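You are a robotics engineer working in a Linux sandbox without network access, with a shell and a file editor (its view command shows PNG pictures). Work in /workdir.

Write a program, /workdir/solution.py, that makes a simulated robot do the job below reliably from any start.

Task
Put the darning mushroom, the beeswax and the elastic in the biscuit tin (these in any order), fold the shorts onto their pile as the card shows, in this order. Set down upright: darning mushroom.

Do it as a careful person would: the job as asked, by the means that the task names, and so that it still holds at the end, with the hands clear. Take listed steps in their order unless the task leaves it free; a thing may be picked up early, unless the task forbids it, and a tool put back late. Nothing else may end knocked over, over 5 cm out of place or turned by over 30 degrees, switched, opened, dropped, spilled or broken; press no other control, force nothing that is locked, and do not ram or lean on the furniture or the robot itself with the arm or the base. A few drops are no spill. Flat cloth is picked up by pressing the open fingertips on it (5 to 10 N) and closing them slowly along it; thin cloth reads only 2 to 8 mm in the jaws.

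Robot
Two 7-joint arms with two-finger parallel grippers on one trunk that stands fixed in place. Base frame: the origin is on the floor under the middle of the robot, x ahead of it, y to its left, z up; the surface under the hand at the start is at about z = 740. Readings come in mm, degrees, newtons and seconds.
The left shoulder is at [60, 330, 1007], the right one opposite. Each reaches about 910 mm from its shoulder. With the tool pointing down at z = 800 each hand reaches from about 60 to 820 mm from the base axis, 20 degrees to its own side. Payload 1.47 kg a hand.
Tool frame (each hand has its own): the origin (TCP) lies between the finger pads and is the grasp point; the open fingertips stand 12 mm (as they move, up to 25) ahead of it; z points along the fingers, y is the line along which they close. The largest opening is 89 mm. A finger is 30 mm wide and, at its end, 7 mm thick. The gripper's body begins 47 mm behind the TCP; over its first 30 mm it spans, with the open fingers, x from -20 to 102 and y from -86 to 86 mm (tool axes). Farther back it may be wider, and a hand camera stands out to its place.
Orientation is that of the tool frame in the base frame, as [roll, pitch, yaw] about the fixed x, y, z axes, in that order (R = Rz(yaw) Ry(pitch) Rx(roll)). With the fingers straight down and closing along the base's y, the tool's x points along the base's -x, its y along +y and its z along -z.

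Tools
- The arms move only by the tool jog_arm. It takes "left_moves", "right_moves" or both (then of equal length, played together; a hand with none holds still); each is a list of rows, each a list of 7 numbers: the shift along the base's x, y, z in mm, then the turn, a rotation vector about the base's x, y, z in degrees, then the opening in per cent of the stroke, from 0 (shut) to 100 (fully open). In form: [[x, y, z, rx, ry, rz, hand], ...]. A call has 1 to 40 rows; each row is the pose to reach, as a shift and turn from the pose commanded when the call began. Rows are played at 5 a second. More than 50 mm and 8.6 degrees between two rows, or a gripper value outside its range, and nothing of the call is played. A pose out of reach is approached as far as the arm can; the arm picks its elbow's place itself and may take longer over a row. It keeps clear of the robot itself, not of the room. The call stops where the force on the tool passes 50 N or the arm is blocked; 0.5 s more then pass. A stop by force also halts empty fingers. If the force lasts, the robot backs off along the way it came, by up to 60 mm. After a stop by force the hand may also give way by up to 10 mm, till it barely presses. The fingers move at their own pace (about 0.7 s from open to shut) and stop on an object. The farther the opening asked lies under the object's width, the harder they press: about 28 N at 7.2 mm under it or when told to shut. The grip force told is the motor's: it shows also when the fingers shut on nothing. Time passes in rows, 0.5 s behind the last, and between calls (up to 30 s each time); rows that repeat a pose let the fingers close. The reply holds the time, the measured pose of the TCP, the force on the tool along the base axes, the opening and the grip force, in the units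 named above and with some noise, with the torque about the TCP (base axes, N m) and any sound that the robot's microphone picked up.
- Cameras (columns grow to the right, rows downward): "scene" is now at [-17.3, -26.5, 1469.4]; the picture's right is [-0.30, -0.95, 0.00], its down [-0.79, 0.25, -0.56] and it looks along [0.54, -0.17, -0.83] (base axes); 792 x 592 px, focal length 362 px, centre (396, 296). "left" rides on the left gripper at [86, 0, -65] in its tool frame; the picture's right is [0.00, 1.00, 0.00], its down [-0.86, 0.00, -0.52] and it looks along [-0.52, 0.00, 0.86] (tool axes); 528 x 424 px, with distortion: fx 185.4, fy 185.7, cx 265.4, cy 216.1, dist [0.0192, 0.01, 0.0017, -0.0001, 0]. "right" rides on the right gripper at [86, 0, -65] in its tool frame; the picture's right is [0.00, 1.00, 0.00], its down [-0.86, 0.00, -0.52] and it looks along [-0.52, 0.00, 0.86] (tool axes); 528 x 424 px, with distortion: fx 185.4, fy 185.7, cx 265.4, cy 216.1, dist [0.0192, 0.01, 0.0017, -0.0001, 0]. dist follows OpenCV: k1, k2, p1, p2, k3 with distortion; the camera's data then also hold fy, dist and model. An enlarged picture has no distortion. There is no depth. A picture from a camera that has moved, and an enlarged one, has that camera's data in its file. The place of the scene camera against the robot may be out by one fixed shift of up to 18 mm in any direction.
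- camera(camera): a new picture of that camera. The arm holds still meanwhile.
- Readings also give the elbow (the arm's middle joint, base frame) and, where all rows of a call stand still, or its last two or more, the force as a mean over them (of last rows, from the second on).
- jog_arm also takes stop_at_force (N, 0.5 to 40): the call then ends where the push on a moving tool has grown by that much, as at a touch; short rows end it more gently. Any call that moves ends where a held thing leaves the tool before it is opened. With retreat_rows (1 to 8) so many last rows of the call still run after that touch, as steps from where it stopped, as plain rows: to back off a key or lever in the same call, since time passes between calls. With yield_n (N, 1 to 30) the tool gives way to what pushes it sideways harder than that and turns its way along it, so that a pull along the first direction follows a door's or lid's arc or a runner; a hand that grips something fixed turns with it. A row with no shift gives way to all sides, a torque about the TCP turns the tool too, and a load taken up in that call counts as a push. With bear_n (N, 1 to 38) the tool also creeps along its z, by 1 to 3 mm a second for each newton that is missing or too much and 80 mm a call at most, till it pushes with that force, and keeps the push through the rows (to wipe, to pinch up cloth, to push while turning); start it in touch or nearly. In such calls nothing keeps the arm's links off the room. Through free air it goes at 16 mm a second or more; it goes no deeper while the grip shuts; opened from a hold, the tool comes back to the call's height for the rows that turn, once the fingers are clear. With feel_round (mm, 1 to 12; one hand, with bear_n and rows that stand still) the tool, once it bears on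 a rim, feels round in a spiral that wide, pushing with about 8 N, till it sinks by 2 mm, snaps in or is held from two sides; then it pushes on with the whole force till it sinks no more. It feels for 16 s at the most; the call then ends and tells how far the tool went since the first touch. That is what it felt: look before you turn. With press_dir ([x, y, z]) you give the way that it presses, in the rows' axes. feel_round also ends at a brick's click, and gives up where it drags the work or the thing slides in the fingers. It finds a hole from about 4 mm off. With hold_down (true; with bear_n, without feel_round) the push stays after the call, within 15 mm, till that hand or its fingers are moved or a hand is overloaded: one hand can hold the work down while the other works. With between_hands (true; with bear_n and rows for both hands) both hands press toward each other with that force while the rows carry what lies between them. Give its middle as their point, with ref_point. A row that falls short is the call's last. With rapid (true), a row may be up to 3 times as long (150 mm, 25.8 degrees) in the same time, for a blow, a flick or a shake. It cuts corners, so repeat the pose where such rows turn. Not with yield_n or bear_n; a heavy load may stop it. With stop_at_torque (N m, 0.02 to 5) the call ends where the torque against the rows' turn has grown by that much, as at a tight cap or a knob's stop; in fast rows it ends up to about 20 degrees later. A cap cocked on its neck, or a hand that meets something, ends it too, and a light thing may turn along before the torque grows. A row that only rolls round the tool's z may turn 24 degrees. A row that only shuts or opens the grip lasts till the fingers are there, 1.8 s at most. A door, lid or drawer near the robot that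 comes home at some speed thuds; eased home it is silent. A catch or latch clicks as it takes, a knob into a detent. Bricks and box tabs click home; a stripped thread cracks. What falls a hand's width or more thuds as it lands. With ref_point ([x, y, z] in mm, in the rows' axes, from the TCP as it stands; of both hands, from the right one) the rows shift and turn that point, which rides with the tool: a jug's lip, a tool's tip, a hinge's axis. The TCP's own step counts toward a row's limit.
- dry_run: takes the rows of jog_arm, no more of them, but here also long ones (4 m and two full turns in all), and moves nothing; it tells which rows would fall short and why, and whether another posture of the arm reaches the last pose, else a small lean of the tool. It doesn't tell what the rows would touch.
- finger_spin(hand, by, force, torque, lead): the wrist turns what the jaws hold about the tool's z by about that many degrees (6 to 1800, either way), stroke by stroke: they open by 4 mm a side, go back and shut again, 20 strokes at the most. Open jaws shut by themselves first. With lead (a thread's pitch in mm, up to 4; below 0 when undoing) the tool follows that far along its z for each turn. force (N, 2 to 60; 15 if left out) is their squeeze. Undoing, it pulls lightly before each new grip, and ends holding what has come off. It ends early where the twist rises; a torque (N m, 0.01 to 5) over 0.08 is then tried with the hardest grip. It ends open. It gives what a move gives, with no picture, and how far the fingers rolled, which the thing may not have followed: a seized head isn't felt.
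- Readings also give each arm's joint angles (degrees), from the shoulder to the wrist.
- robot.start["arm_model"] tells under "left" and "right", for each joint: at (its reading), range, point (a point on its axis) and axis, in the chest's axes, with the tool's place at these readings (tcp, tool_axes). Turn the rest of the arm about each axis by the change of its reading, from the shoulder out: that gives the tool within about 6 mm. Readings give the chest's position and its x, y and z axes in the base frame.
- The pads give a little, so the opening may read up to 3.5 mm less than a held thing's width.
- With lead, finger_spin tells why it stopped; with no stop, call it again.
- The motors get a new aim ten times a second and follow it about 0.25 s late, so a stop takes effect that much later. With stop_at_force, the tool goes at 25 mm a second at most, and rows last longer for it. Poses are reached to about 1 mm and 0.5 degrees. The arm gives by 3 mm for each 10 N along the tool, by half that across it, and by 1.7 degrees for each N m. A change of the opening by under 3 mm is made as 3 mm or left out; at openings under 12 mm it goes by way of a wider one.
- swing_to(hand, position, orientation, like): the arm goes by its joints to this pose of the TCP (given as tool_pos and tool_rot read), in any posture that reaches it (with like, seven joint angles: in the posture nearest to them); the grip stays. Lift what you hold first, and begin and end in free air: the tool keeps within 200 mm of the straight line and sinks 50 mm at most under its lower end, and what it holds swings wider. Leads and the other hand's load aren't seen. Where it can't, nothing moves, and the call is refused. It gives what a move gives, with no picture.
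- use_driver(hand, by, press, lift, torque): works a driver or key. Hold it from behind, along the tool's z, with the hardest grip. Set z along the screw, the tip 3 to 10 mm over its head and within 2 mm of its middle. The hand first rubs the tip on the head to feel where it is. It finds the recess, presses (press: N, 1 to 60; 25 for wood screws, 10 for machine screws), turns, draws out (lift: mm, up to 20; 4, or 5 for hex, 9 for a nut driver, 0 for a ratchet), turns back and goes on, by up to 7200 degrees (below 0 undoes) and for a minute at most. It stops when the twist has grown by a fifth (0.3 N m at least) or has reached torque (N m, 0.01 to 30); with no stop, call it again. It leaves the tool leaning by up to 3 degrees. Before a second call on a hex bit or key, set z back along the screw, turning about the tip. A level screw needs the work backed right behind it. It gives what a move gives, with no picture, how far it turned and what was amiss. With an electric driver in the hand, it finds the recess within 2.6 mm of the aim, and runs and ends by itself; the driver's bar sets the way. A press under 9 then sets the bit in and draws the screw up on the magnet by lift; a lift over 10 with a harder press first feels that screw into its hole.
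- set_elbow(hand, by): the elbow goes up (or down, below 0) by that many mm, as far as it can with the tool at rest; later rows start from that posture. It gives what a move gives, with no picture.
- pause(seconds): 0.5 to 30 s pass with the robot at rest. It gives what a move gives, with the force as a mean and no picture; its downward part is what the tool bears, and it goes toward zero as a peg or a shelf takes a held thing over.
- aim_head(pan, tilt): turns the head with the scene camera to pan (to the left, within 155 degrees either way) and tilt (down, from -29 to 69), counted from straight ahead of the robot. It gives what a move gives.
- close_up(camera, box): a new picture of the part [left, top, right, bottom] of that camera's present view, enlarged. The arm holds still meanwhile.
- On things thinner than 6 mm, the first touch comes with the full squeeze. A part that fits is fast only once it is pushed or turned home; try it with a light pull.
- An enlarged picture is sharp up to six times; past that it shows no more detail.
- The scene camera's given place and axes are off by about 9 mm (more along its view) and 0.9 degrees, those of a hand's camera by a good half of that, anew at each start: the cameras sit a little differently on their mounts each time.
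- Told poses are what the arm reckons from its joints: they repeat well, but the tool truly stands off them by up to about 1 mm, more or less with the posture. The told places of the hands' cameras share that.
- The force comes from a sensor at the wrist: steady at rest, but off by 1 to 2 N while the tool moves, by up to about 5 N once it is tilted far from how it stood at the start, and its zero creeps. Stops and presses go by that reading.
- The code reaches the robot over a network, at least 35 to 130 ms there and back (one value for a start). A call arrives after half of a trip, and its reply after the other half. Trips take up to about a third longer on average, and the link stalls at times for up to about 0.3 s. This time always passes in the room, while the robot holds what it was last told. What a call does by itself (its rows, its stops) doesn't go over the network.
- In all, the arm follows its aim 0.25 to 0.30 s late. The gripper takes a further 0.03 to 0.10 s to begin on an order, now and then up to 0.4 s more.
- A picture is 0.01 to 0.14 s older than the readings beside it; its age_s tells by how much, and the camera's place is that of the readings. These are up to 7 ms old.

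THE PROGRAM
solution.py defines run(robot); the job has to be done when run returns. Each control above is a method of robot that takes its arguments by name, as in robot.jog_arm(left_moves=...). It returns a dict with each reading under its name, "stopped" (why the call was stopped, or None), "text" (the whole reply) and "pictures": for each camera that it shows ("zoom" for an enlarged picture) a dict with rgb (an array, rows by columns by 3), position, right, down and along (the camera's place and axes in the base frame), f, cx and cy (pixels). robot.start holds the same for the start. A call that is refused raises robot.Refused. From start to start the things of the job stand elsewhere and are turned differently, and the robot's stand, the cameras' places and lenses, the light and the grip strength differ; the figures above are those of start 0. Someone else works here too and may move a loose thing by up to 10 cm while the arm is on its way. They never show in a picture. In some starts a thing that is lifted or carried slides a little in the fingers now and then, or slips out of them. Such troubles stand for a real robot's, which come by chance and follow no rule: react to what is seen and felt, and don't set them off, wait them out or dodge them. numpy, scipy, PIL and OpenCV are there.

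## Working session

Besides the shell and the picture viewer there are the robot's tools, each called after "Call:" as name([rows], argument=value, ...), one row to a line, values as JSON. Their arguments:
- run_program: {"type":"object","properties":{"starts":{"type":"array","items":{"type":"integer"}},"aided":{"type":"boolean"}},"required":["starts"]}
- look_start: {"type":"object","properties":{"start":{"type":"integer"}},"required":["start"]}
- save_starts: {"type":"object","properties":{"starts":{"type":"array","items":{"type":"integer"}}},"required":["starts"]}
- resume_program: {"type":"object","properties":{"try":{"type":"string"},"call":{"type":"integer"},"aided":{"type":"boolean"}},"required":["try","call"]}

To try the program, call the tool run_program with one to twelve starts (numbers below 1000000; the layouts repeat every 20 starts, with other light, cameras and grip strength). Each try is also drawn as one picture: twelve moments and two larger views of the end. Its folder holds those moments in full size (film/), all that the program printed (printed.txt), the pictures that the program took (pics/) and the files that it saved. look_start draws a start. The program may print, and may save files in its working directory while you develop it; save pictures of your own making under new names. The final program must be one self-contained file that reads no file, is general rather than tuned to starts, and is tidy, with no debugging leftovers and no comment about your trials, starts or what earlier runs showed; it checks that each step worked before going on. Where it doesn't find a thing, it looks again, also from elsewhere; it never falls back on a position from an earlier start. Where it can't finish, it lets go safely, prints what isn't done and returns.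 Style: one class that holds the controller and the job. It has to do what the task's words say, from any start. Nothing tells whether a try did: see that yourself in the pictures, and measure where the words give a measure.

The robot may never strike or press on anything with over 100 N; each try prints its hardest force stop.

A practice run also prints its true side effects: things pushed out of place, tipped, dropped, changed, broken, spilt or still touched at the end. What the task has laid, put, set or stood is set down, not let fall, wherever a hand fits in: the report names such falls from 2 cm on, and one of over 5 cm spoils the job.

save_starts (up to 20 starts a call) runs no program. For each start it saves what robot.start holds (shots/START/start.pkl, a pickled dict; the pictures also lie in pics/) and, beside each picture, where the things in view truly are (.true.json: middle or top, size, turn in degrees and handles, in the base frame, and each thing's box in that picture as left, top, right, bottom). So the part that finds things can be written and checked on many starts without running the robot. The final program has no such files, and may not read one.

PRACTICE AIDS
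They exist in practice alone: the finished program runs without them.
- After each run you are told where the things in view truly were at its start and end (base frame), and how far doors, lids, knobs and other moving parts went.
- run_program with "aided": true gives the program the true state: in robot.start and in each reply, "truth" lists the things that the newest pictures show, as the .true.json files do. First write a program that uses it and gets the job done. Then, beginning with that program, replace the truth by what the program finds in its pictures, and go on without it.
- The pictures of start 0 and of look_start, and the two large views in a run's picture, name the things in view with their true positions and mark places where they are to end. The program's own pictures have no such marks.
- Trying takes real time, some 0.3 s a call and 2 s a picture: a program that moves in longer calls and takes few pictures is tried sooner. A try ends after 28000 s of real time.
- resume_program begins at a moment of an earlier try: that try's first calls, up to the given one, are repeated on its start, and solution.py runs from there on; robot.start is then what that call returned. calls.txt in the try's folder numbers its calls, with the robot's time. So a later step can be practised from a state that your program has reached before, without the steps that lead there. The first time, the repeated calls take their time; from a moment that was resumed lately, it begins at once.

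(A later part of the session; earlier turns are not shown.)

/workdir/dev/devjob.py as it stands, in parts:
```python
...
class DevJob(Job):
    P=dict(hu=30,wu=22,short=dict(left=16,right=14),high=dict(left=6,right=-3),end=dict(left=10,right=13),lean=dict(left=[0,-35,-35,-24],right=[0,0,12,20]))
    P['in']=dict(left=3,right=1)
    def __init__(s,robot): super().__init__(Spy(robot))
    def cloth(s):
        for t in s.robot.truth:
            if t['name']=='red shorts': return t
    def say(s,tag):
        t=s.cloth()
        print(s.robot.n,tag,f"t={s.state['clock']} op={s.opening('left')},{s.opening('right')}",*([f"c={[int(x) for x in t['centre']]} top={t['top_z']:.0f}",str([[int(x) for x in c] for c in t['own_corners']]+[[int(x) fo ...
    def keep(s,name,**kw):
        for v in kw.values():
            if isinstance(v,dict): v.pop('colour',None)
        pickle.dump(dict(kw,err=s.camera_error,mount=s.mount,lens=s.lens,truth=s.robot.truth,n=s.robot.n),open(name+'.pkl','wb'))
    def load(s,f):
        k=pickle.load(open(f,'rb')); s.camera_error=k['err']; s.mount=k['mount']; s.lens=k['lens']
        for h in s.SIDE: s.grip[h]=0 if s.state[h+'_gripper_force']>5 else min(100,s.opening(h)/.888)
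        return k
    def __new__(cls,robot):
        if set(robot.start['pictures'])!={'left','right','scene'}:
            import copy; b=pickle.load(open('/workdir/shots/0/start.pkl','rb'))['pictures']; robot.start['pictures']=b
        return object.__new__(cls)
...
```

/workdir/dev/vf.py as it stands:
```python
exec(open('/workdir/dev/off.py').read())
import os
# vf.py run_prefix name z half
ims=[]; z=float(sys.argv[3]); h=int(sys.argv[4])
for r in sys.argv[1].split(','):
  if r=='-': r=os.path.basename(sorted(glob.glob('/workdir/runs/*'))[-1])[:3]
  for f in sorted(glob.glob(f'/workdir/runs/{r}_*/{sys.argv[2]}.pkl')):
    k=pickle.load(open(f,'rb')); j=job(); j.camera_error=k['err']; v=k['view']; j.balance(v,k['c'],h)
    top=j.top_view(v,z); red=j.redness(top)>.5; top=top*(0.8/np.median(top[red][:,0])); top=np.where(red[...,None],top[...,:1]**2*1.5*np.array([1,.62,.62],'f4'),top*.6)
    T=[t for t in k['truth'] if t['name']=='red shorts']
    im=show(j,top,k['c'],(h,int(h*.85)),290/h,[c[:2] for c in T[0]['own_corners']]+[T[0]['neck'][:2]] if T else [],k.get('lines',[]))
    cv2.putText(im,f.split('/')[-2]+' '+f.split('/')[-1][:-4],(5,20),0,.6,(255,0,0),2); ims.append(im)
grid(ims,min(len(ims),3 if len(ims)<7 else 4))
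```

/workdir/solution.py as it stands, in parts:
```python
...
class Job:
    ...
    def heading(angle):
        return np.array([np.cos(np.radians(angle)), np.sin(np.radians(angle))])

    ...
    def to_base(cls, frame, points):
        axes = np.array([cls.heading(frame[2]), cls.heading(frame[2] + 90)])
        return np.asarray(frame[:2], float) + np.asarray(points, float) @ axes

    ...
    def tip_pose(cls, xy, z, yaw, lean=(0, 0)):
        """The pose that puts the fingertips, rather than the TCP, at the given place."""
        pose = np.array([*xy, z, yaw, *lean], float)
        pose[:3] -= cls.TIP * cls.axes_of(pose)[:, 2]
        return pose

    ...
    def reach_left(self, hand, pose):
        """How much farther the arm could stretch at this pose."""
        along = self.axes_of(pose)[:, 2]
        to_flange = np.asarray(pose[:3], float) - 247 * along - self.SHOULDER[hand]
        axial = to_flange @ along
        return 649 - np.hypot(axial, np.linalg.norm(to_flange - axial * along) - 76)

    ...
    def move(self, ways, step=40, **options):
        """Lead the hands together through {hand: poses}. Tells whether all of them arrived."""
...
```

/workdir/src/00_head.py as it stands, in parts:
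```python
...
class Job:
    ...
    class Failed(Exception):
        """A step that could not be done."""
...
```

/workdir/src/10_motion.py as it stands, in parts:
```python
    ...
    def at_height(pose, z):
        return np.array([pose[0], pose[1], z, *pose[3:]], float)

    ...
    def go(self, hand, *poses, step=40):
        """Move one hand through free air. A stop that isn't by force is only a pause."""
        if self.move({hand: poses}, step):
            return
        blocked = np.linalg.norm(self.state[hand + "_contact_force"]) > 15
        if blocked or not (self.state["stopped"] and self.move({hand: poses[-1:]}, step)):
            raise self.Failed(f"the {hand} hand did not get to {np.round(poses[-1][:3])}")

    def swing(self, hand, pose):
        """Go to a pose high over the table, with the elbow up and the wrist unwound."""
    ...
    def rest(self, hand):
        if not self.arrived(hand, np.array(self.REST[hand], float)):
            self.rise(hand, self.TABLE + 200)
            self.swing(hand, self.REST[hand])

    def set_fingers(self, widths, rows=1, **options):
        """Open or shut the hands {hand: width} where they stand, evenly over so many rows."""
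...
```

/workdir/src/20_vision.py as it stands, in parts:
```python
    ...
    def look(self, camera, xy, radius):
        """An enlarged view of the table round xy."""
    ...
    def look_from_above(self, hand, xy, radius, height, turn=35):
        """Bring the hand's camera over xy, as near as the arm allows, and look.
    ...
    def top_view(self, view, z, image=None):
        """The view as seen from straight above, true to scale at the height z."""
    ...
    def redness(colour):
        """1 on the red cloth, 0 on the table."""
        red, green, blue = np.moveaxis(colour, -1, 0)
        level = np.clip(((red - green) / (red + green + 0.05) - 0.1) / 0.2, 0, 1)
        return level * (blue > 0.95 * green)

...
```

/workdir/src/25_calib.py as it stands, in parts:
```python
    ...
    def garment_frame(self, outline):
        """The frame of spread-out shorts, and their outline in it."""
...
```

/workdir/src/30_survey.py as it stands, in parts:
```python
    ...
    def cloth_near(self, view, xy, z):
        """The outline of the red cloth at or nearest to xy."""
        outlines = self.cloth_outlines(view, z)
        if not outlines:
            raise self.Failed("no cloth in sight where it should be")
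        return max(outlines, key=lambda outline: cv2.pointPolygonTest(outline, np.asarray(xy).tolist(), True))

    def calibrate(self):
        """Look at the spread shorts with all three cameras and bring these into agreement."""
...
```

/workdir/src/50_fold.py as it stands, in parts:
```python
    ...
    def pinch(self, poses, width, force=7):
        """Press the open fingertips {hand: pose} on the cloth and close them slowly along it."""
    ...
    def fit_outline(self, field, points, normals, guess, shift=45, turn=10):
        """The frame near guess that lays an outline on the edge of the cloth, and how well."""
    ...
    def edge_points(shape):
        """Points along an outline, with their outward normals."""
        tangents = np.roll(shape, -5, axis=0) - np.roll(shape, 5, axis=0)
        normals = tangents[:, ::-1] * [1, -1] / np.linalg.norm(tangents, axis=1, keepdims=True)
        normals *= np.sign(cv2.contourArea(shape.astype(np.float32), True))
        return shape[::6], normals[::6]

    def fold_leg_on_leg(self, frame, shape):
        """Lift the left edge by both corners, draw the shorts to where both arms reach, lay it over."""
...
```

Call:
run_program(starts=[7,13,17,8], aided=true)

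```text
start 7: the program ran to its end; ended at 76 s after 32 calls; force stops 0; side effects: none; picture: runs/013_start7/film.png
truly, at the start (base frame, mm): darning mushroom middle [559.0, 373.0, 768.0], turned -109.0 degrees; biscuit tin top [695.0, 205.0, 744.0], turned -90.0 degrees; beeswax middle [507.0, 201.0, 750.0], turned 89.0 degrees; elastic middle [544.0, 119.0, 753.0], turned -4.0 degrees; red shorts middle [659.0, -180.0, 743.0], its own corners (two of the hem, then the upper outer ends) [[478.0, 60.0, 748.0], [478.0, -420.0, 748.0], [842.0, -328.0, 748.0], [841.0, -36.0, 752.0]], the middle of its top edge [842.0, -180.0, 742.0], 100% lying open; biscuit tin middle [695.0, 205.0, 757.0], turned -90.0 degrees
truly, at the end (base frame, mm): darning mushroom middle [559.0, 373.0, 768.0], turned -109.0 degrees; biscuit tin top [695.0, 205.0, 744.0], turned -90.0 degrees; beeswax middle [507.0, 201.0, 750.0], turned 89.0 degrees; elastic middle [544.0, 119.0, 753.0], turned -4.0 degrees; red shorts middle [630.0, -158.0, 746.0], its own corners (two of the hem, then the upper outer ends) [[448.0, -283.0, 753.0], [438.0, -261.0, 742.0], [805.0, -198.0, 745.0], [798.0, -186.0, 776.0]], the middle of its top edge [816.0, -68.0, 758.0], 53% lying open; card middle [991.0, -242.0, 873.0], turned -97.0 degrees
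22 pinched t=50.5 op=5.5,5.9 c=[663, -165, 743] top=759 [[483,56,747],[486,-408,747],[848,-309,746],[835,-19,753],[846,-161,742]]
24 apex goal [464.3  26.9 -14. ] fit [455.4 -25.3  -3.9] 0.97 corner [ 439. -265.] t=54.5 op=2.2,3.3 c=[633, -79, 792] top=975 [[470,35,961],[438,-262,746],[805,-198,749],[808,-48,859],[818,-52,742]]
25 down t=61.1 op=2.2,3.0 c=[629, -155, 748] top=777 [[448,-236,753],[439,-263,742],[805,-199,743],[794,-168,757],[815,-70,760]]
32 fold1 t=76.1 op=30.3,30.0 c=[630, -158, 746] top=776 [[448,-283,753],[438,-261,742],[805,-198,745],[798,-186,776],[816,-68,758]]

start 13: the program ran to its end; ended at 71 s after 32 calls; force stops 0; side effects: none; picture: runs/013_start13/film.png
truly, at the start (base frame, mm): darning mushroom middle [368.0, 395.0, 768.0], turned 82.0 degrees; biscuit tin top [595.0, 255.0, 744.0], turned -90.0 degrees; beeswax middle [451.0, 305.0, 750.0], turned 122.0 degrees; elastic middle [339.0, 233.0, 753.0], turned 135.0 degrees; red shorts middle [559.0, -130.0, 743.0], its own corners (two of the hem, then the upper outer ends) [[378.0, 110.0, 748.0], [378.0, -370.0, 748.0], [742.0, -278.0, 748.0], [741.0, 15.0, 752.0]], the middle of its top edge [742.0, -130.0, 742.0], 100% lying open; biscuit tin middle [595.0, 255.0, 757.0], turned -90.0 degrees
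truly, at the end (base frame, mm): darning mushroom middle [368.0, 395.0, 768.0], turned 82.0 degrees; biscuit tin top [595.0, 255.0, 744.0], turned -90.0 degrees; beeswax middle [451.0, 305.0, 750.0], turned 122.0 degrees; elastic middle [339.0, 233.0, 753.0], turned 135.0 degrees; red shorts middle [543.0, -155.0, 747.0], its own corners (two of the hem, then the upper outer ends) [[361.0, -251.0, 756.0], [357.0, -271.0, 743.0], [719.0, -190.0, 745.0], [720.0, -177.0, 773.0]], the middle of its top edge [725.0, -56.0, 757.0], 49% lying open; card middle [880.0, -24.0, 873.0], turned -89.0 degrees; biscuit tin middle [595.0, 255.0, 757.0], turned -90.0 degrees
22 pinched t=45.2 op=7.1,8.0 c=[564, -116, 743] top=759 [[382,106,747],[386,-360,747],[748,-260,746],[740,20,750],[746,-111,742]]
24 apex goal [365.1  26.5 -14. ] fit [363.1 -32.5  -1.2] 0.99 corner [ 358. -272.] t=48.9 op=2.3,8.0 c=[540, -79, 793] top=977 [[366,31,964],[357,-271,746],[719,-189,749],[713,-53,860],[725,-43,744]]
25 down t=55.3 op=2.3,8.0 c=[543, -155, 747] top=774 [[360,-251,753],[358,-272,742],[719,-190,744],[719,-163,755],[725,-58,758]]
32 fold1 t=71.2 op=30.4,30.0 c=[543, -155, 747] top=774 [[361,-251,756],[357,-271,743],[719,-190,745],[720,-177,773],[725,-56,757]]

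start 17: the program ran to its end; ended at 65 s after 32 calls; force stops 0; side effects: none; picture: runs/013_start17/film.png
truly, at the start (base frame, mm): darning mushroom middle [492.0, 324.0, 768.0], turned 0.0 degrees; biscuit tin top [545.0, 155.0, 744.0], turned -90.0 degrees; beeswax middle [368.0, 285.0, 750.0], turned 178.0 degrees; elastic middle [356.0, 171.0, 753.0], turned 140.0 degrees; red shorts middle [509.0, -230.0, 743.0], its own corners (two of the hem, then the upper outer ends) [[328.0, 10.0, 748.0], [328.0, -470.0, 748.0], [692.0, -378.0, 748.0], [691.0, -86.0, 752.0]], the middle of its top edge [692.0, -230.0, 742.0], 100% lying open; biscuit tin middle [545.0, 155.0, 757.0], turned -90.0 degrees; card middle [800.0, -105.0, 873.0], turned -89.0 degrees
truly, at the end (base frame, mm): darning mushroom middle [492.0, 324.0, 768.0], turned 0.0 degrees; biscuit tin top [545.0, 155.0, 744.0], turned -90.0 degrees; beeswax middle [368.0, 285.0, 750.0], turned 178.0 degrees; elastic middle [356.0, 171.0, 753.0], turned 140.0 degrees; red shorts middle [484.0, -159.0, 747.0], its own corners (two of the hem, then the upper outer ends) [[299.0, -249.0, 756.0], [294.0, -267.0, 743.0], [659.0, -199.0, 745.0], [659.0, -196.0, 775.0]], the middle of its top edge [669.0, -70.0, 760.0], 49% lying open; card middle [800.0, -105.0, 873.0], turned -89.0 degrees; biscuit tin middle [545.0, 155.0, 757.0], turned -90.0 degrees
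22 pinched t=45.0 op=7.6,7.2 c=[513, -217, 743] top=759 [[331,6,746],[336,-461,747],[698,-360,746],[689,-81,750],[695,-212,742]]
24 apex goal [314.6  25.9 -14. ] fit [309.3 -29.7  -3.5] 1.00 corner [ 295. -269.] t=49.0 op=2.4,7.2 c=[485, -82, 793] top=975 [[317,32,962],[294,-268,746],[659,-198,748],[662,-53,871],[670,-52,744]]
25 down t=55.0 op=2.4,7.2 c=[484, -159, 747] top=772 [[298,-248,751],[294,-269,742],[659,-198,745],[659,-176,765],[669,-70,760]]
32 fold1 t=65.3 op=29.6,30.4 c=[484, -159, 747] top=775 [[299,-249,756],[294,-267,743],[659,-199,745],[659,-196,775],[669,-70,760]]

start 8: the program ran to its end; ended at 66 s after 32 calls; force stops 0; side effects: none; picture: runs/013_start8/film.png
truly, at the start (base frame, mm): darning mushroom middle [416.0, 80.0, 768.0], turned -116.0 degrees; biscuit tin top [595.0, 105.0, 744.0], turned -90.0 degrees; beeswax middle [556.0, 234.0, 750.0], turned 142.0 degrees; elastic middle [344.0, -22.0, 753.0], turned 81.0 degrees; red shorts middle [559.0, -280.0, 743.0], its own corners (two of the hem, then the upper outer ends) [[378.0, -40.0, 748.0], [378.0, -520.0, 748.0], [742.0, -428.0, 748.0], [741.0, -136.0, 752.0]], the middle of its top edge [742.0, -280.0, 742.0], 100% lying open; biscuit tin middle [595.0, 105.0, 757.0], turned -90.0 degrees
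truly, at the end (base frame, mm): darning mushroom middle [416.0, 80.0, 768.0], turned -116.0 degrees; biscuit tin top [595.0, 105.0, 744.0], turned -90.0 degrees; beeswax middle [556.0, 234.0, 750.0], turned 142.0 degrees; elastic middle [343.0, -22.0, 753.0], turned 81.0 degrees; red shorts middle [529.0, -151.0, 746.0], its own corners (two of the hem, then the upper outer ends) [[341.0, -274.0, 754.0], [333.0, -246.0, 742.0], [703.0, -195.0, 744.0], [704.0, -209.0, 758.0]], the middle of its top edge [717.0, -66.0, 759.0], 55% lying open; biscuit tin middle [595.0, 105.0, 757.0], turned -90.0 degrees; card middle [896.0, -232.0, 873.0], turned -95.0 degrees
22 pinched t=45.4 op=7.3,7.7 c=[563, -266, 743] top=760 [[381,-42,745],[385,-510,747],[747,-410,746],[739,-131,751],[745,-263,742]]
24 apex goal [362.3  27.7 -14. ] fit [358.6  -7.5  -6.5] 0.97 corner [ 332. -246.] t=49.5 op=2.4,3.1 c=[533, -73, 794] top=980 [[363,32,967],[333,-246,745],[703,-194,748],[710,-60,875],[719,-48,742]]
25 down t=55.6 op=2.4,3.1 c=[528, -147, 747] top=771 [[336,-229,753],[335,-247,742],[703,-194,744],[703,-183,763],[717,-64,758]]
32 fold1 t=66.0 op=30.1,30.1 c=[529, -151, 746] top=767 [[341,-274,754],[333,-246,742],[703,-195,744],[704,-209,758],[717,-66,759]]
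```

```bash
cd /workdir && python3 dev/vf.py - f1 748 240
```

```text
(no output)
```

View /workdir/view/o.png

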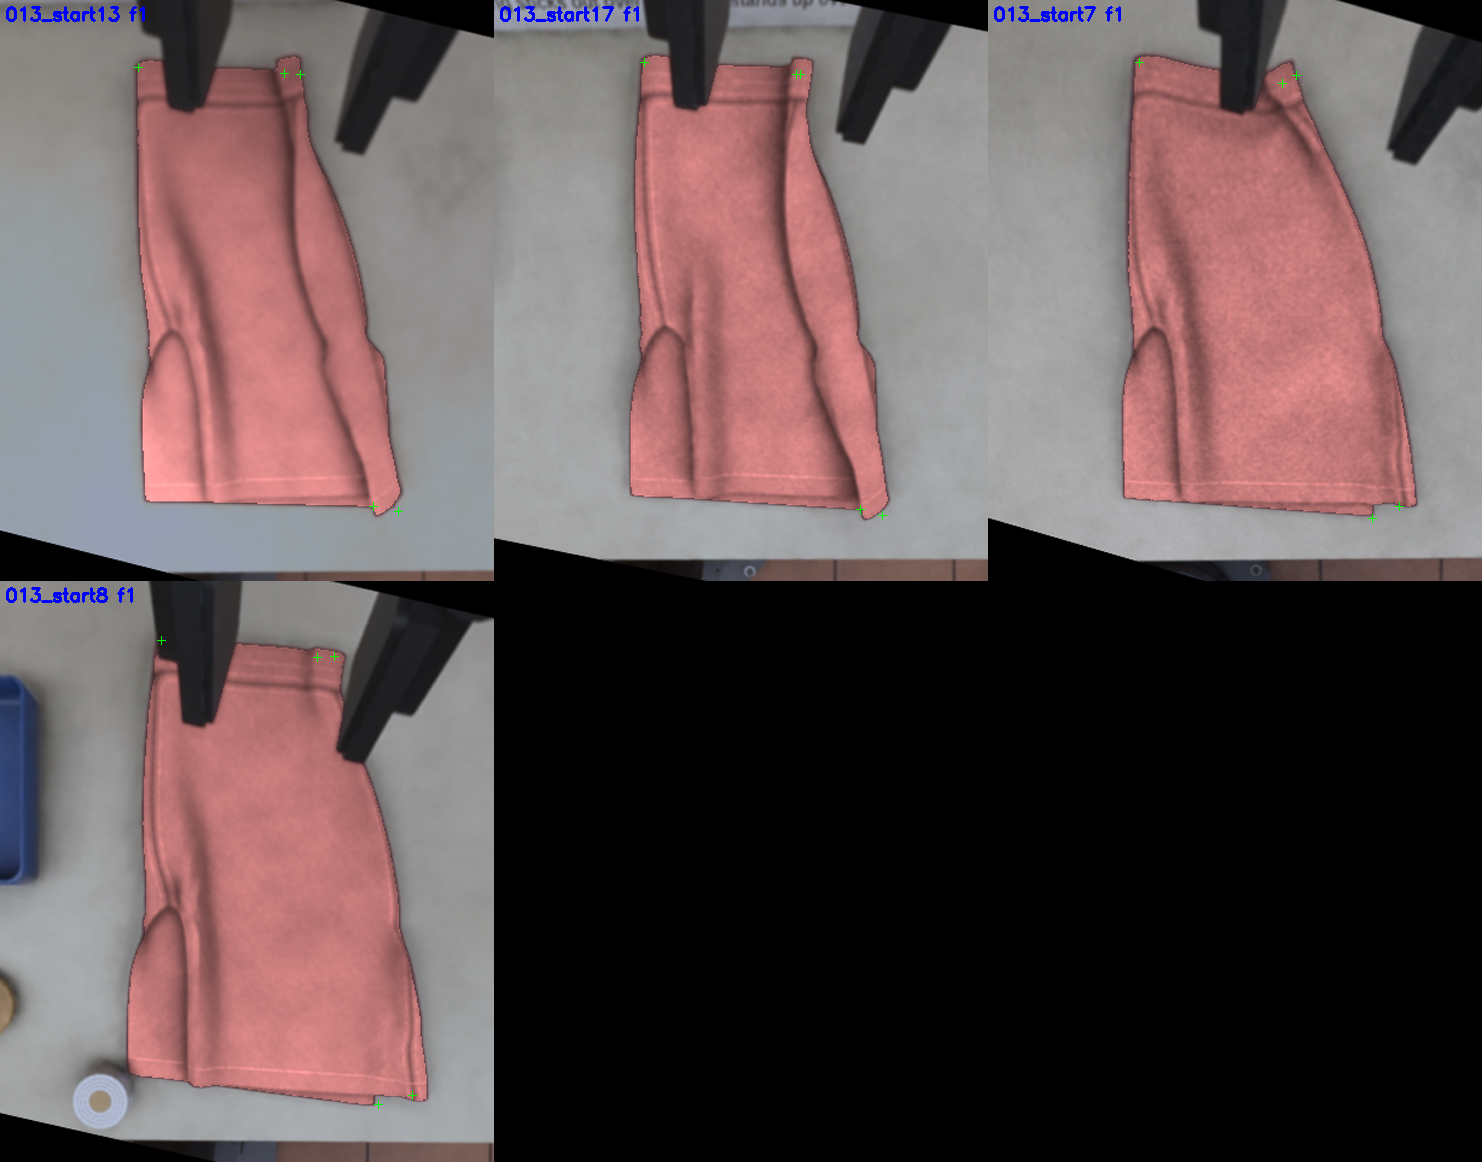

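```bash
cd /workdir && cat dev/pick.py; ls runs/013_start7/film runs/013_start7/pics; sed -n 16,30p runs/013_start7/log.txt | cut -c1-260
```

```text
import sys,glob,cv2,numpy as np,os
# pick.py run cols scale idx...
a=sys.argv[1:]
run=sorted(glob.glob('/workdir/runs/*'))[-1] if a[0]=='-' else glob.glob(f'/workdir/runs/{a[0]}*')[0]
fs=[f for f in sorted(glob.glob(run+'/pics/*.png')) if not os.path.basename(f).startswith('000')]
cols=int(a[1]); sc=float(a[2]); W,H=int(792*sc),int(592*sc); ims=[]
print([os.path.basename(f)[:-4] for f in fs])
for i in a[3:]:
    f=fs[int(i)]; im=cv2.resize(cv2.imread(f),(W,H),interpolation=cv2.INTER_AREA); cv2.putText(im,os.path.basename(f)[:-4],(5,18),0,.55,(0,255,255),2); ims.append(im)
while len(ims)%cols: ims.append(np.zeros_like(ims[0]))
cv2.imwrite('/workdir/view/m.png',np.vstack([np.hstack(ims[i:i+cols]) for i in range(0,len(ims),cols)]))
runs/013_start7/film:
00_0s.png
01_7s.png
02_13s.png
03_19s.png
04_25s.png
05_32s.png
06_49s.png
07_55s.png
08_61s.png
09_68s.png
10_74s.png
11_76s.png

runs/013_start7/pics:
000_left.json
000_left.png
000_right.json
000_right.png
000_scene.json
000_scene.png
004_zoom.json
004_zoom.png
005_zoom.json
005_zoom.png
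008_zoom.json
008_zoom.png
010_zoom.json
010_zoom.png
014_zoom.json
014_zoom.png
017_zoom.json
017_zoom.png
019_zoom.json
019_zoom.png
032_zoom.json
032_zoom.png
043_zoom.json
043_zoom.png
23 jog_arm 54.5 rt=96 {} l [494.0, 33.1, 984.3] F[1.3, 0.0, -1.2] o2.2 g27.9 [-52, 39, 88, 114, -7, 52, -159] r [779.7, -52.1, 886.2] F[-0.8, 0.2, 0.2] o3.3 g28.0 [23, 53, 2, 58, -23, 48, -128] 
25 jog_arm 61.1 rt=121 {} l [471.5, -237.3, 776.5] F[0.4, 0.4, 2.4] o2.2 g28.2 [20, 57, 40, 84, -26, 32, -122] r [779.9, -188.1, 778.3] F[-0.4, -0.1, 0.9] o3.0 g27.8 [-6, 63, 24, 58, -3, 51, -171] 
26 jog_arm 68.5 rt=148 {} l [471.1, -237.2, 775.8] F[0.2, -0.7, 1.1] o30.0 g0.0 [20, 57, 40, 84, -26, 32, -122] r [779.7, -188.2, 778.7] F[0.1, 0.0, 0.1] o30.0 g0.1 [-6, 63, 24, 58, -3, 51, -171] 
27 jog_arm 69.7 rt=151 {} l [471.2, -236.6, 845.4] F[0.0, 0.1, 0.0] o30.3 g0.0 [18, 50, 44, 84, -23, 38, -122] r [780.1, -188.0, 848.9] F[0.1, -0.3, 0.2] o30.0 g0.1 [-6, 58, 25, 56, -3, 58, -169] 
28 jog_arm 71.3 rt=153 {} l [471.1, -86.8, 944.4] F[0.5, -0.3, -0.7] o30.3 g0.1 [-16, 26, 63, 109, -7, 42, -138] 
29 swing_to 73.6 rt=154 {} l [309.4, 470.5, 1010.2] F[0.7, 0.3, 0.0] o30.3 g0.0 [-15, -39, -10, 143, -6, 75, -142] 
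30 jog_arm 74.6 rt=155 {} r [780.0, -188.0, 909.8] F[0.2, 0.4, -0.3] o30.0 g0.0 [-6, 55, 25, 50, -3, 66, -167] 
31 swing_to 76.1 rt=156 {} r [623.2, -170.3, 1045.9] F[0.1, -0.3, -0.2] o30.0 g0.0 [-3, 32, 28, 61, -9, 95, -141] 
```

```bash
cd /workdir && cat > dev/mk2.sh <<'E'
#!/bin/bash
cd /workdir; rm -rf dev/slots; mkdir -m 777 dev/slots; cat src/[0-9]*.py dev/devjob.py - > solution.py; python3 -m py_compile solution.py
E
cat >> dev/devjob.py <<'E'
def variant(j,V):
    k=0
    while True:
        try: os.mkdir(f'/workdir/dev/slots/{k}'); break
        except FileExistsError: k+=1
    j.P=dict(j.P,**V[k%len(V)]); print('VARIANT',V[k%len(V)]); return V[k%len(V)]
E
cat > /tmp/r.py <<'E'
def main(j):
    k=j.load('/workdir/runs/013_start17/f1.pkl'); shape=k['shape']; P=j.P; self=j
    frame=np.array([328.,-230,0]); length=k['length']
    holds = {"left": P['hu'], "right": length - P['wu']}
    edges = {hand: abs(shape[abs(shape[:, 0] - u) < 4, 1]).max() for hand, u in holds.items()}
    print(edges,length)
    def carried(hand, axis, angle):
        radius = edges[hand] - P['short'][hand]
        xy = self.to_base(axis, [holds[hand], radius * np.cos(np.radians(angle))])
        z = self.TABLE + 4 + max((radius + P['high'][hand]) * np.sin(np.radians(angle)), P['end'][hand])
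        sideways = np.interp(angle, [0, 90, 130, 180], P['lean'][hand]) * self.heading(axis[2] + 90)
        for forward in range(0, 46, 3):
            pose = self.tip_pose(xy, z, axis[2], sideways + forward * self.heading(axis[2]))
            if self.reach_left(hand, pose) >= 25: break
        return pose
    def pic(): j.robot.close_up(camera='scene',box=[150,240,470,480])
    goal=np.array([314.6,25.9,-14]); frame=np.array([328.,-215,0])
    for angle,part in ((15, 0.15), (30, 0.4), (45, 0.7), (58, 0.95), (72, 1), (90, 1)):
        j.move({h:[carried(h,frame+part*(goal-frame),angle)] for h in holds},step=25)
        if angle>50: pic(); j.say(angle)
    for angle in (105,120,135,150,165,180):
        j.move({h:[carried(h,k['frame'],angle)] for h in holds},step=20); pic(); j.say(angle)
E
dev/mk2.sh < /tmp/r.py; sed -n 20,24p runs/013_start17/calls.txt | cut -c1-150
```

```text
20 35.6 s jog_arm
21 44.0 s jog_arm
22 45.0 s jog_arm
23 49.0 s jog_arm
24 49.1 s close_up
```

Call:
resume_program(try="013_start17", call=22, aided=true)

```text
start 17: the program ran to its end; ended at 64 s after 21 calls; force stops 0; side effects: school shorts is still touched; picture: runs/014_start17/film.png
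truly, at the start (base frame, mm): darning mushroom middle [492.0, 324.0, 768.0], turned 0.0 degrees; biscuit tin top [545.0, 155.0, 744.0], turned -90.0 degrees; beeswax middle [368.0, 285.0, 750.0], turned 178.0 degrees; elastic middle [356.0, 171.0, 753.0], turned 140.0 degrees; red shorts middle [509.0, -230.0, 743.0], its own corners (two of the hem, then the upper outer ends) [[328.0, 10.0, 748.0], [328.0, -470.0, 748.0], [692.0, -378.0, 748.0], [691.0, -86.0, 752.0]], the middle of its top edge [692.0, -230.0, 742.0], 100% lying open; biscuit tin middle [545.0, 155.0, 757.0], turned -90.0 degrees; card middle [800.0, -105.0, 873.0], turned -89.0 degrees
truly, at the end (base frame, mm): darning mushroom middle [492.0, 324.0, 768.0], turned 0.0 degrees; biscuit tin top [545.0, 155.0, 744.0], turned -90.0 degrees; beeswax middle [368.0, 285.0, 750.0], turned 178.0 degrees; elastic middle [356.0, 171.0, 753.0], turned 140.0 degrees; red shorts middle [536.0, -146.0, 748.0], its own corners (two of the hem, then the upper outer ends) [[414.0, 70.0, 742.0], [389.0, -378.0, 746.0], [704.0, -223.0, 744.0], [660.0, -178.0, 765.0]], the middle of its top edge [693.0, -79.0, 753.0], 70% lying open; card middle [800.0, -105.0, 873.0], turned -89.0 degrees; biscuit tin middle [545.0, 155.0, 757.0], turned -90.0 degrees; folded red shorts middle [491.0, -645.0, 763.0], turned -61.0 degrees; folded red shorts middle [471.0, -646.0, 747.0], turned -63.0 degrees
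{'left': np.float64(236.14323640280062), 'right': np.float64(144.09894097918675)} 354.980755494868
5 58 t=50.5 op=6.4,7.2 c=[535, -121, 760] top=866 [[357,56,748],[389,-378,746],[704,-223,744],[681,5,858],[695,-77,762]]
7 72 t=51.9 op=6.4,7.2 c=[534, -123, 760] top=879 [[361,59,748],[389,-378,746],[704,-223,744],[673,-15,871],[694,-79,765]]
9 90 t=53.4 op=6.4,7.2 c=[533, -127, 760] top=885 [[368,64,747],[389,-378,746],[704,-223,744],[664,-54,877],[694,-78,758]]
11 105 t=55.2 op=6.4,7.2 c=[535, -132, 759] top=881 [[382,70,746],[389,-378,746],[704,-223,744],[665,-78,873],[694,-76,752]]
13 120 t=57.3 op=6.4,7.2 c=[535, -136, 758] top=868 [[390,73,744],[389,-378,746],[704,-223,744],[663,-110,861],[694,-76,749]]
15 135 t=58.7 op=6.4,7.2 c=[535, -141, 756] top=848 [[395,73,746],[389,-378,746],[704,-223,744],[662,-138,841],[694,-76,749]]
17 150 t=60.2 op=6.4,7.2 c=[535, -144, 752] top=821 [[407,72,742],[389,-378,746],[704,-223,744],[660,-159,815],[693,-78,752]]
19 165 t=61.6 op=6.4,7.2 c=[535, -146, 749] top=790 [[411,71,742],[389,-378,746],[704,-223,744],[659,-172,784],[693,-79,753]]
21 180 t=63.7 op=6.4,7.2 c=[536, -146, 748] top=788 [[414,70,742],[389,-378,746],[704,-223,744],[660,-178,765],[693,-79,753]]
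```

```bash
cd /workdir && sed -i "s/0 if s.state\[h+'_gripper_force'\]>5 else/0 if s.state[h+'_gripper_force']>5 or s.opening(h)<12 else/" dev/devjob.py && dev/mk2.sh < /tmp/r.py; grep -o "o[0-9.]* g[0-9.]*" runs/014_start17/log.txt | head -4
```

```text
o6.4 g0.1
o7.2 g3.6
o6.4 g0.0
o7.2 g3.7
```

Call:
resume_program(try="013_start17", call=22, aided=true)

```text
start 17: the program ran to its end; ended at 63 s after 21 calls; force stops 0; side effects: school shorts is still touched; picture: runs/015_start17/film.png
truly, at the start (base frame, mm): darning mushroom middle [492.0, 324.0, 768.0], turned 0.0 degrees; biscuit tin top [545.0, 155.0, 744.0], turned -90.0 degrees; beeswax middle [368.0, 285.0, 750.0], turned 178.0 degrees; elastic middle [356.0, 171.0, 753.0], turned 140.0 degrees; red shorts middle [509.0, -230.0, 743.0], its own corners (two of the hem, then the upper outer ends) [[328.0, 10.0, 748.0], [328.0, -470.0, 748.0], [692.0, -378.0, 748.0], [691.0, -86.0, 752.0]], the middle of its top edge [692.0, -230.0, 742.0], 100% lying open; biscuit tin middle [545.0, 155.0, 757.0], turned -90.0 degrees; card middle [800.0, -105.0, 873.0], turned -89.0 degrees
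truly, at the end (base frame, mm): elastic middle [356.0, 171.0, 753.0], turned 140.0 degrees; red shorts middle [486.0, -155.0, 747.0], its own corners (two of the hem, then the upper outer ends) [[297.0, -252.0, 752.0], [295.0, -258.0, 742.0], [662.0, -193.0, 744.0], [659.0, -177.0, 765.0]], the middle of its top edge [672.0, -71.0, 761.0], 48% lying open; card middle [800.0, -105.0, 873.0], turned -89.0 degrees; biscuit tin middle [545.0, 155.0, 757.0], turned -90.0 degrees; folded red shorts middle [491.0, -645.0, 763.0], turned -61.0 degrees; folded red shorts middle [471.0, -646.0, 747.0], turned -63.0 degrees
{'left': np.float64(236.14323640280062), 'right': np.float64(144.09894097918675)} 354.980755494868
5 58 t=50.6 op=2.4,7.2 c=[496, -52, 785] top=947 [[343,130,934],[295,-259,746],[662,-196,747],[681,5,857],[676,-49,742]]
7 72 t=51.8 op=2.4,7.2 c=[492, -60, 792] top=968 [[333,95,955],[295,-259,746],[662,-193,748],[672,-15,870],[674,-47,744]]
9 90 t=53.1 op=2.4,7.2 c=[488, -78, 796] top=980 [[319,32,967],[295,-259,746],[662,-193,749],[664,-54,877],[674,-49,748]]
11 105 t=55.0 op=2.4,7.2 c=[487, -107, 794] top=971 [[308,-80,958],[295,-259,746],[662,-193,748],[665,-79,873],[674,-49,749]]
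13 120 t=57.0 op=2.4,7.2 c=[486, -125, 786] top=949 [[306,-132,936],[295,-259,746],[662,-193,748],[663,-109,860],[674,-52,753]]
15 135 t=58.4 op=2.4,7.2 c=[486, -141, 774] top=913 [[303,-178,900],[295,-259,746],[662,-193,748],[661,-138,841],[673,-64,760]]
17 150 t=59.7 op=2.4,7.2 c=[486, -149, 762] top=866 [[300,-214,853],[295,-259,746],[662,-193,748],[660,-158,815],[673,-69,761]]
19 165 t=61.7 op=2.4,7.2 c=[486, -153, 751] top=813 [[299,-236,800],[295,-259,745],[662,-193,747],[660,-174,784],[672,-71,761]]
21 180 t=63.2 op=2.4,7.2 c=[486, -155, 747] top=772 [[297,-252,752],[295,-258,742],[662,-193,744],[659,-177,765],[672,-71,761]]
```

```bash
cd /workdir && python3 dev/pick.py - 3 0.62 -9 -8 -7 -6 -5 -4 -3 -2 -1 >/dev/null
```

```text
(no output)
```

View /workdir/view/m.png

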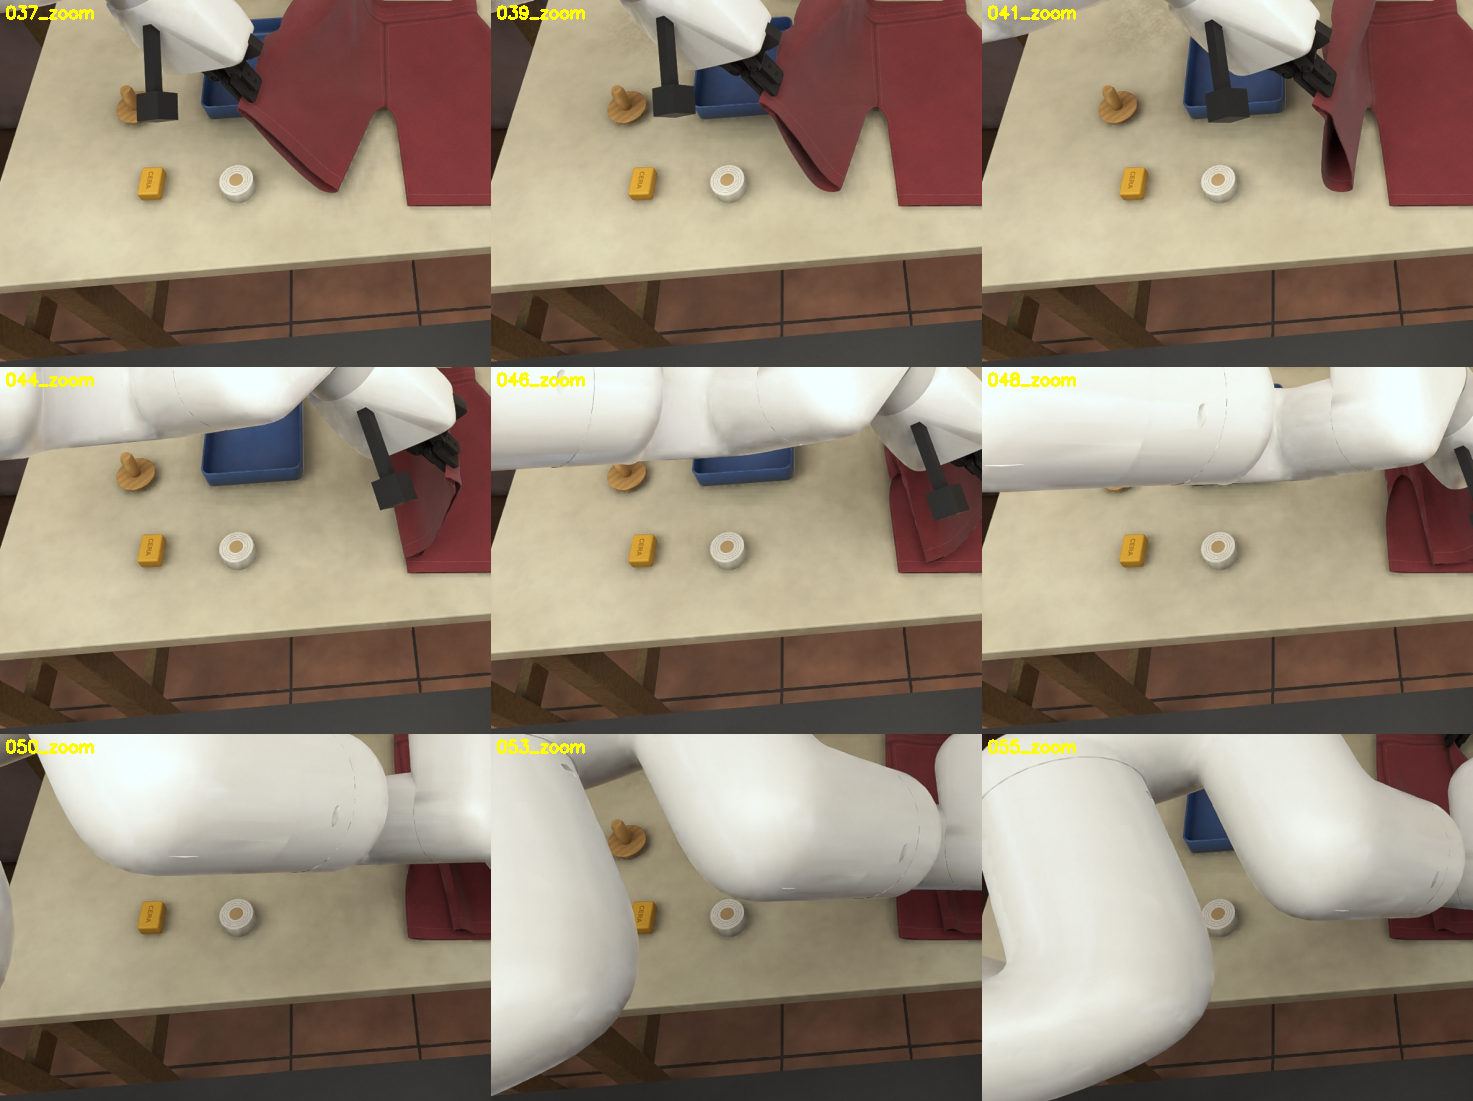

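```bash
cd /workdir && python3 - <<'E'
p='src/50_fold.py'; s=open(p).read()
a=s.index("        def carried(hand"); 
s=s[:a]+'''        def held(hand, axis, v, height, angle):
            """The hand's pose with its fingertips at v and height, the left half turned by angle."""
            sideways = np.interp(angle, [0, 90, 130, 180], P['lean'][hand]) * self.heading(axis[2] + 90)
            for forward in range(0, 46, 3):
                pose = self.tip_pose(self.to_base(axis, [holds[hand], v]), self.TABLE + 4 + height, axis[2],
                                     sideways + forward * self.heading(axis[2]))
                if self.reach_left(hand, pose) >= 25:
                    break
            return pose

        def rising(hand, axis, angle):
            radius = edges[hand] - 14
            v, height = self.heading(angle) * (radius, radius + P['high'][hand])
            return held(hand, axis, v, height, angle)

        def falling(hand, axis, angle):
            hinge = P['hinge'][hand]
            v, height = self.heading(angle) * (edges[hand] - P['short'][hand] - hinge, edges[hand] - P['low'][hand])
            return held(hand, axis, v - hinge, max(height, P['end'][hand]), angle)

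        for hand, pose in pinches.items():
            self.swing(hand, self.at_height(pose, self.TABLE + 170) - [40 * (hand == 'right'), 0, 0, 0, 0, 0])
        self.pinch(pinches, 45)
        self.say('pinched')
        waist = self.to_base(frame, [length, 0])
        waist += [-25, np.clip(-60 - waist[1], 30, 230)]
        goal = np.array([*(waist - length * self.heading(-14)), -14])
        frame = np.array([*self.to_base(frame, [0, 15]), frame[2]])
        stages = ((15, 0.15), (30, 0.4), (45, 0.7), (58, 0.95), (72, 1), (90, 1))
        if not self.move({hand: [rising(hand, frame + part * (goal - frame), angle) for angle, part in stages]
                          for hand in holds}, step=25):
            raise self.Failed("the left half could not be lifted")
        points, normals = self.edge_points(shape)
        lower = points[:, 1] < -25
        view = self.look("scene", self.to_base(goal, [length / 2, -110]), 280)
        frame, quality = self.fit_outline(self.redness(self.top_view(view, self.TABLE + 4)), points[lower], normals[lower], goal + [0, -25, 6], 55, 12)
        self.say(f'apex fit {frame.round(1)} {quality:.2f}')
        if not self.move({hand: [rising(hand, frame, 86)] + [falling(hand, frame, angle) for angle in range(90, 181, 15)]
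                          for hand in holds}, step=20):
            raise self.Failed("the left half could not be laid over")
        self.say('down')
        self.set_fingers({hand: 30 for hand in holds}, rows=3)
        wipe = np.array([*(P['wipe'] * self.heading(frame[2] - 90)), 0, 0, 0, 0])
        self.move({hand: [self.pose(hand) + wipe, self.pose(hand) + wipe + [0, 0, 70, 0, 0, 0]] for hand in holds}, step=20)
        self.go('left', self.pose('left') + [0, 150, 100, 0, 0, 0])
        self.rest("left")
        return frame, length

'''
open(p,'w').write(s)
p='dev/devjob.py'; s=open(p).read()
s=s.replace("short=dict(left=16,right=14),high=dict(left=6,right=-3),end=dict(left=10,right=13),","short=dict(left=16,right=12),high=dict(left=8,right=-3),end=dict(left=12,right=14),hinge=dict(left=15,right=0),low=dict(left=38,right=17),wipe=45,")
open(p,'w').write(s)
E
cat > dev/r_f1.py <<'E'
def main(j):
    variant(j,[{},dict(hinge=dict(left=0,right=0)),dict(low=dict(left=50,right=17)),dict(short=dict(left=6,right=6),wipe=1)])
    m=j.calibrate()
    frame,shape=j.garment_frame(j.cloth_near(j.look('scene',m,340),m,744))
    frame,length=j.fold_leg_on_leg(frame,shape)
    c=j.to_base(frame,[length/2,-110])
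    v=j.look_from_above('right',c+[40,0],270,380); j.say('fold1'); j.keep('f1',view=v,frame=frame,shape=shape,length=length,c=c)
E
dev/mk2.sh < dev/r_f1.py
```

```text
(no output)
```

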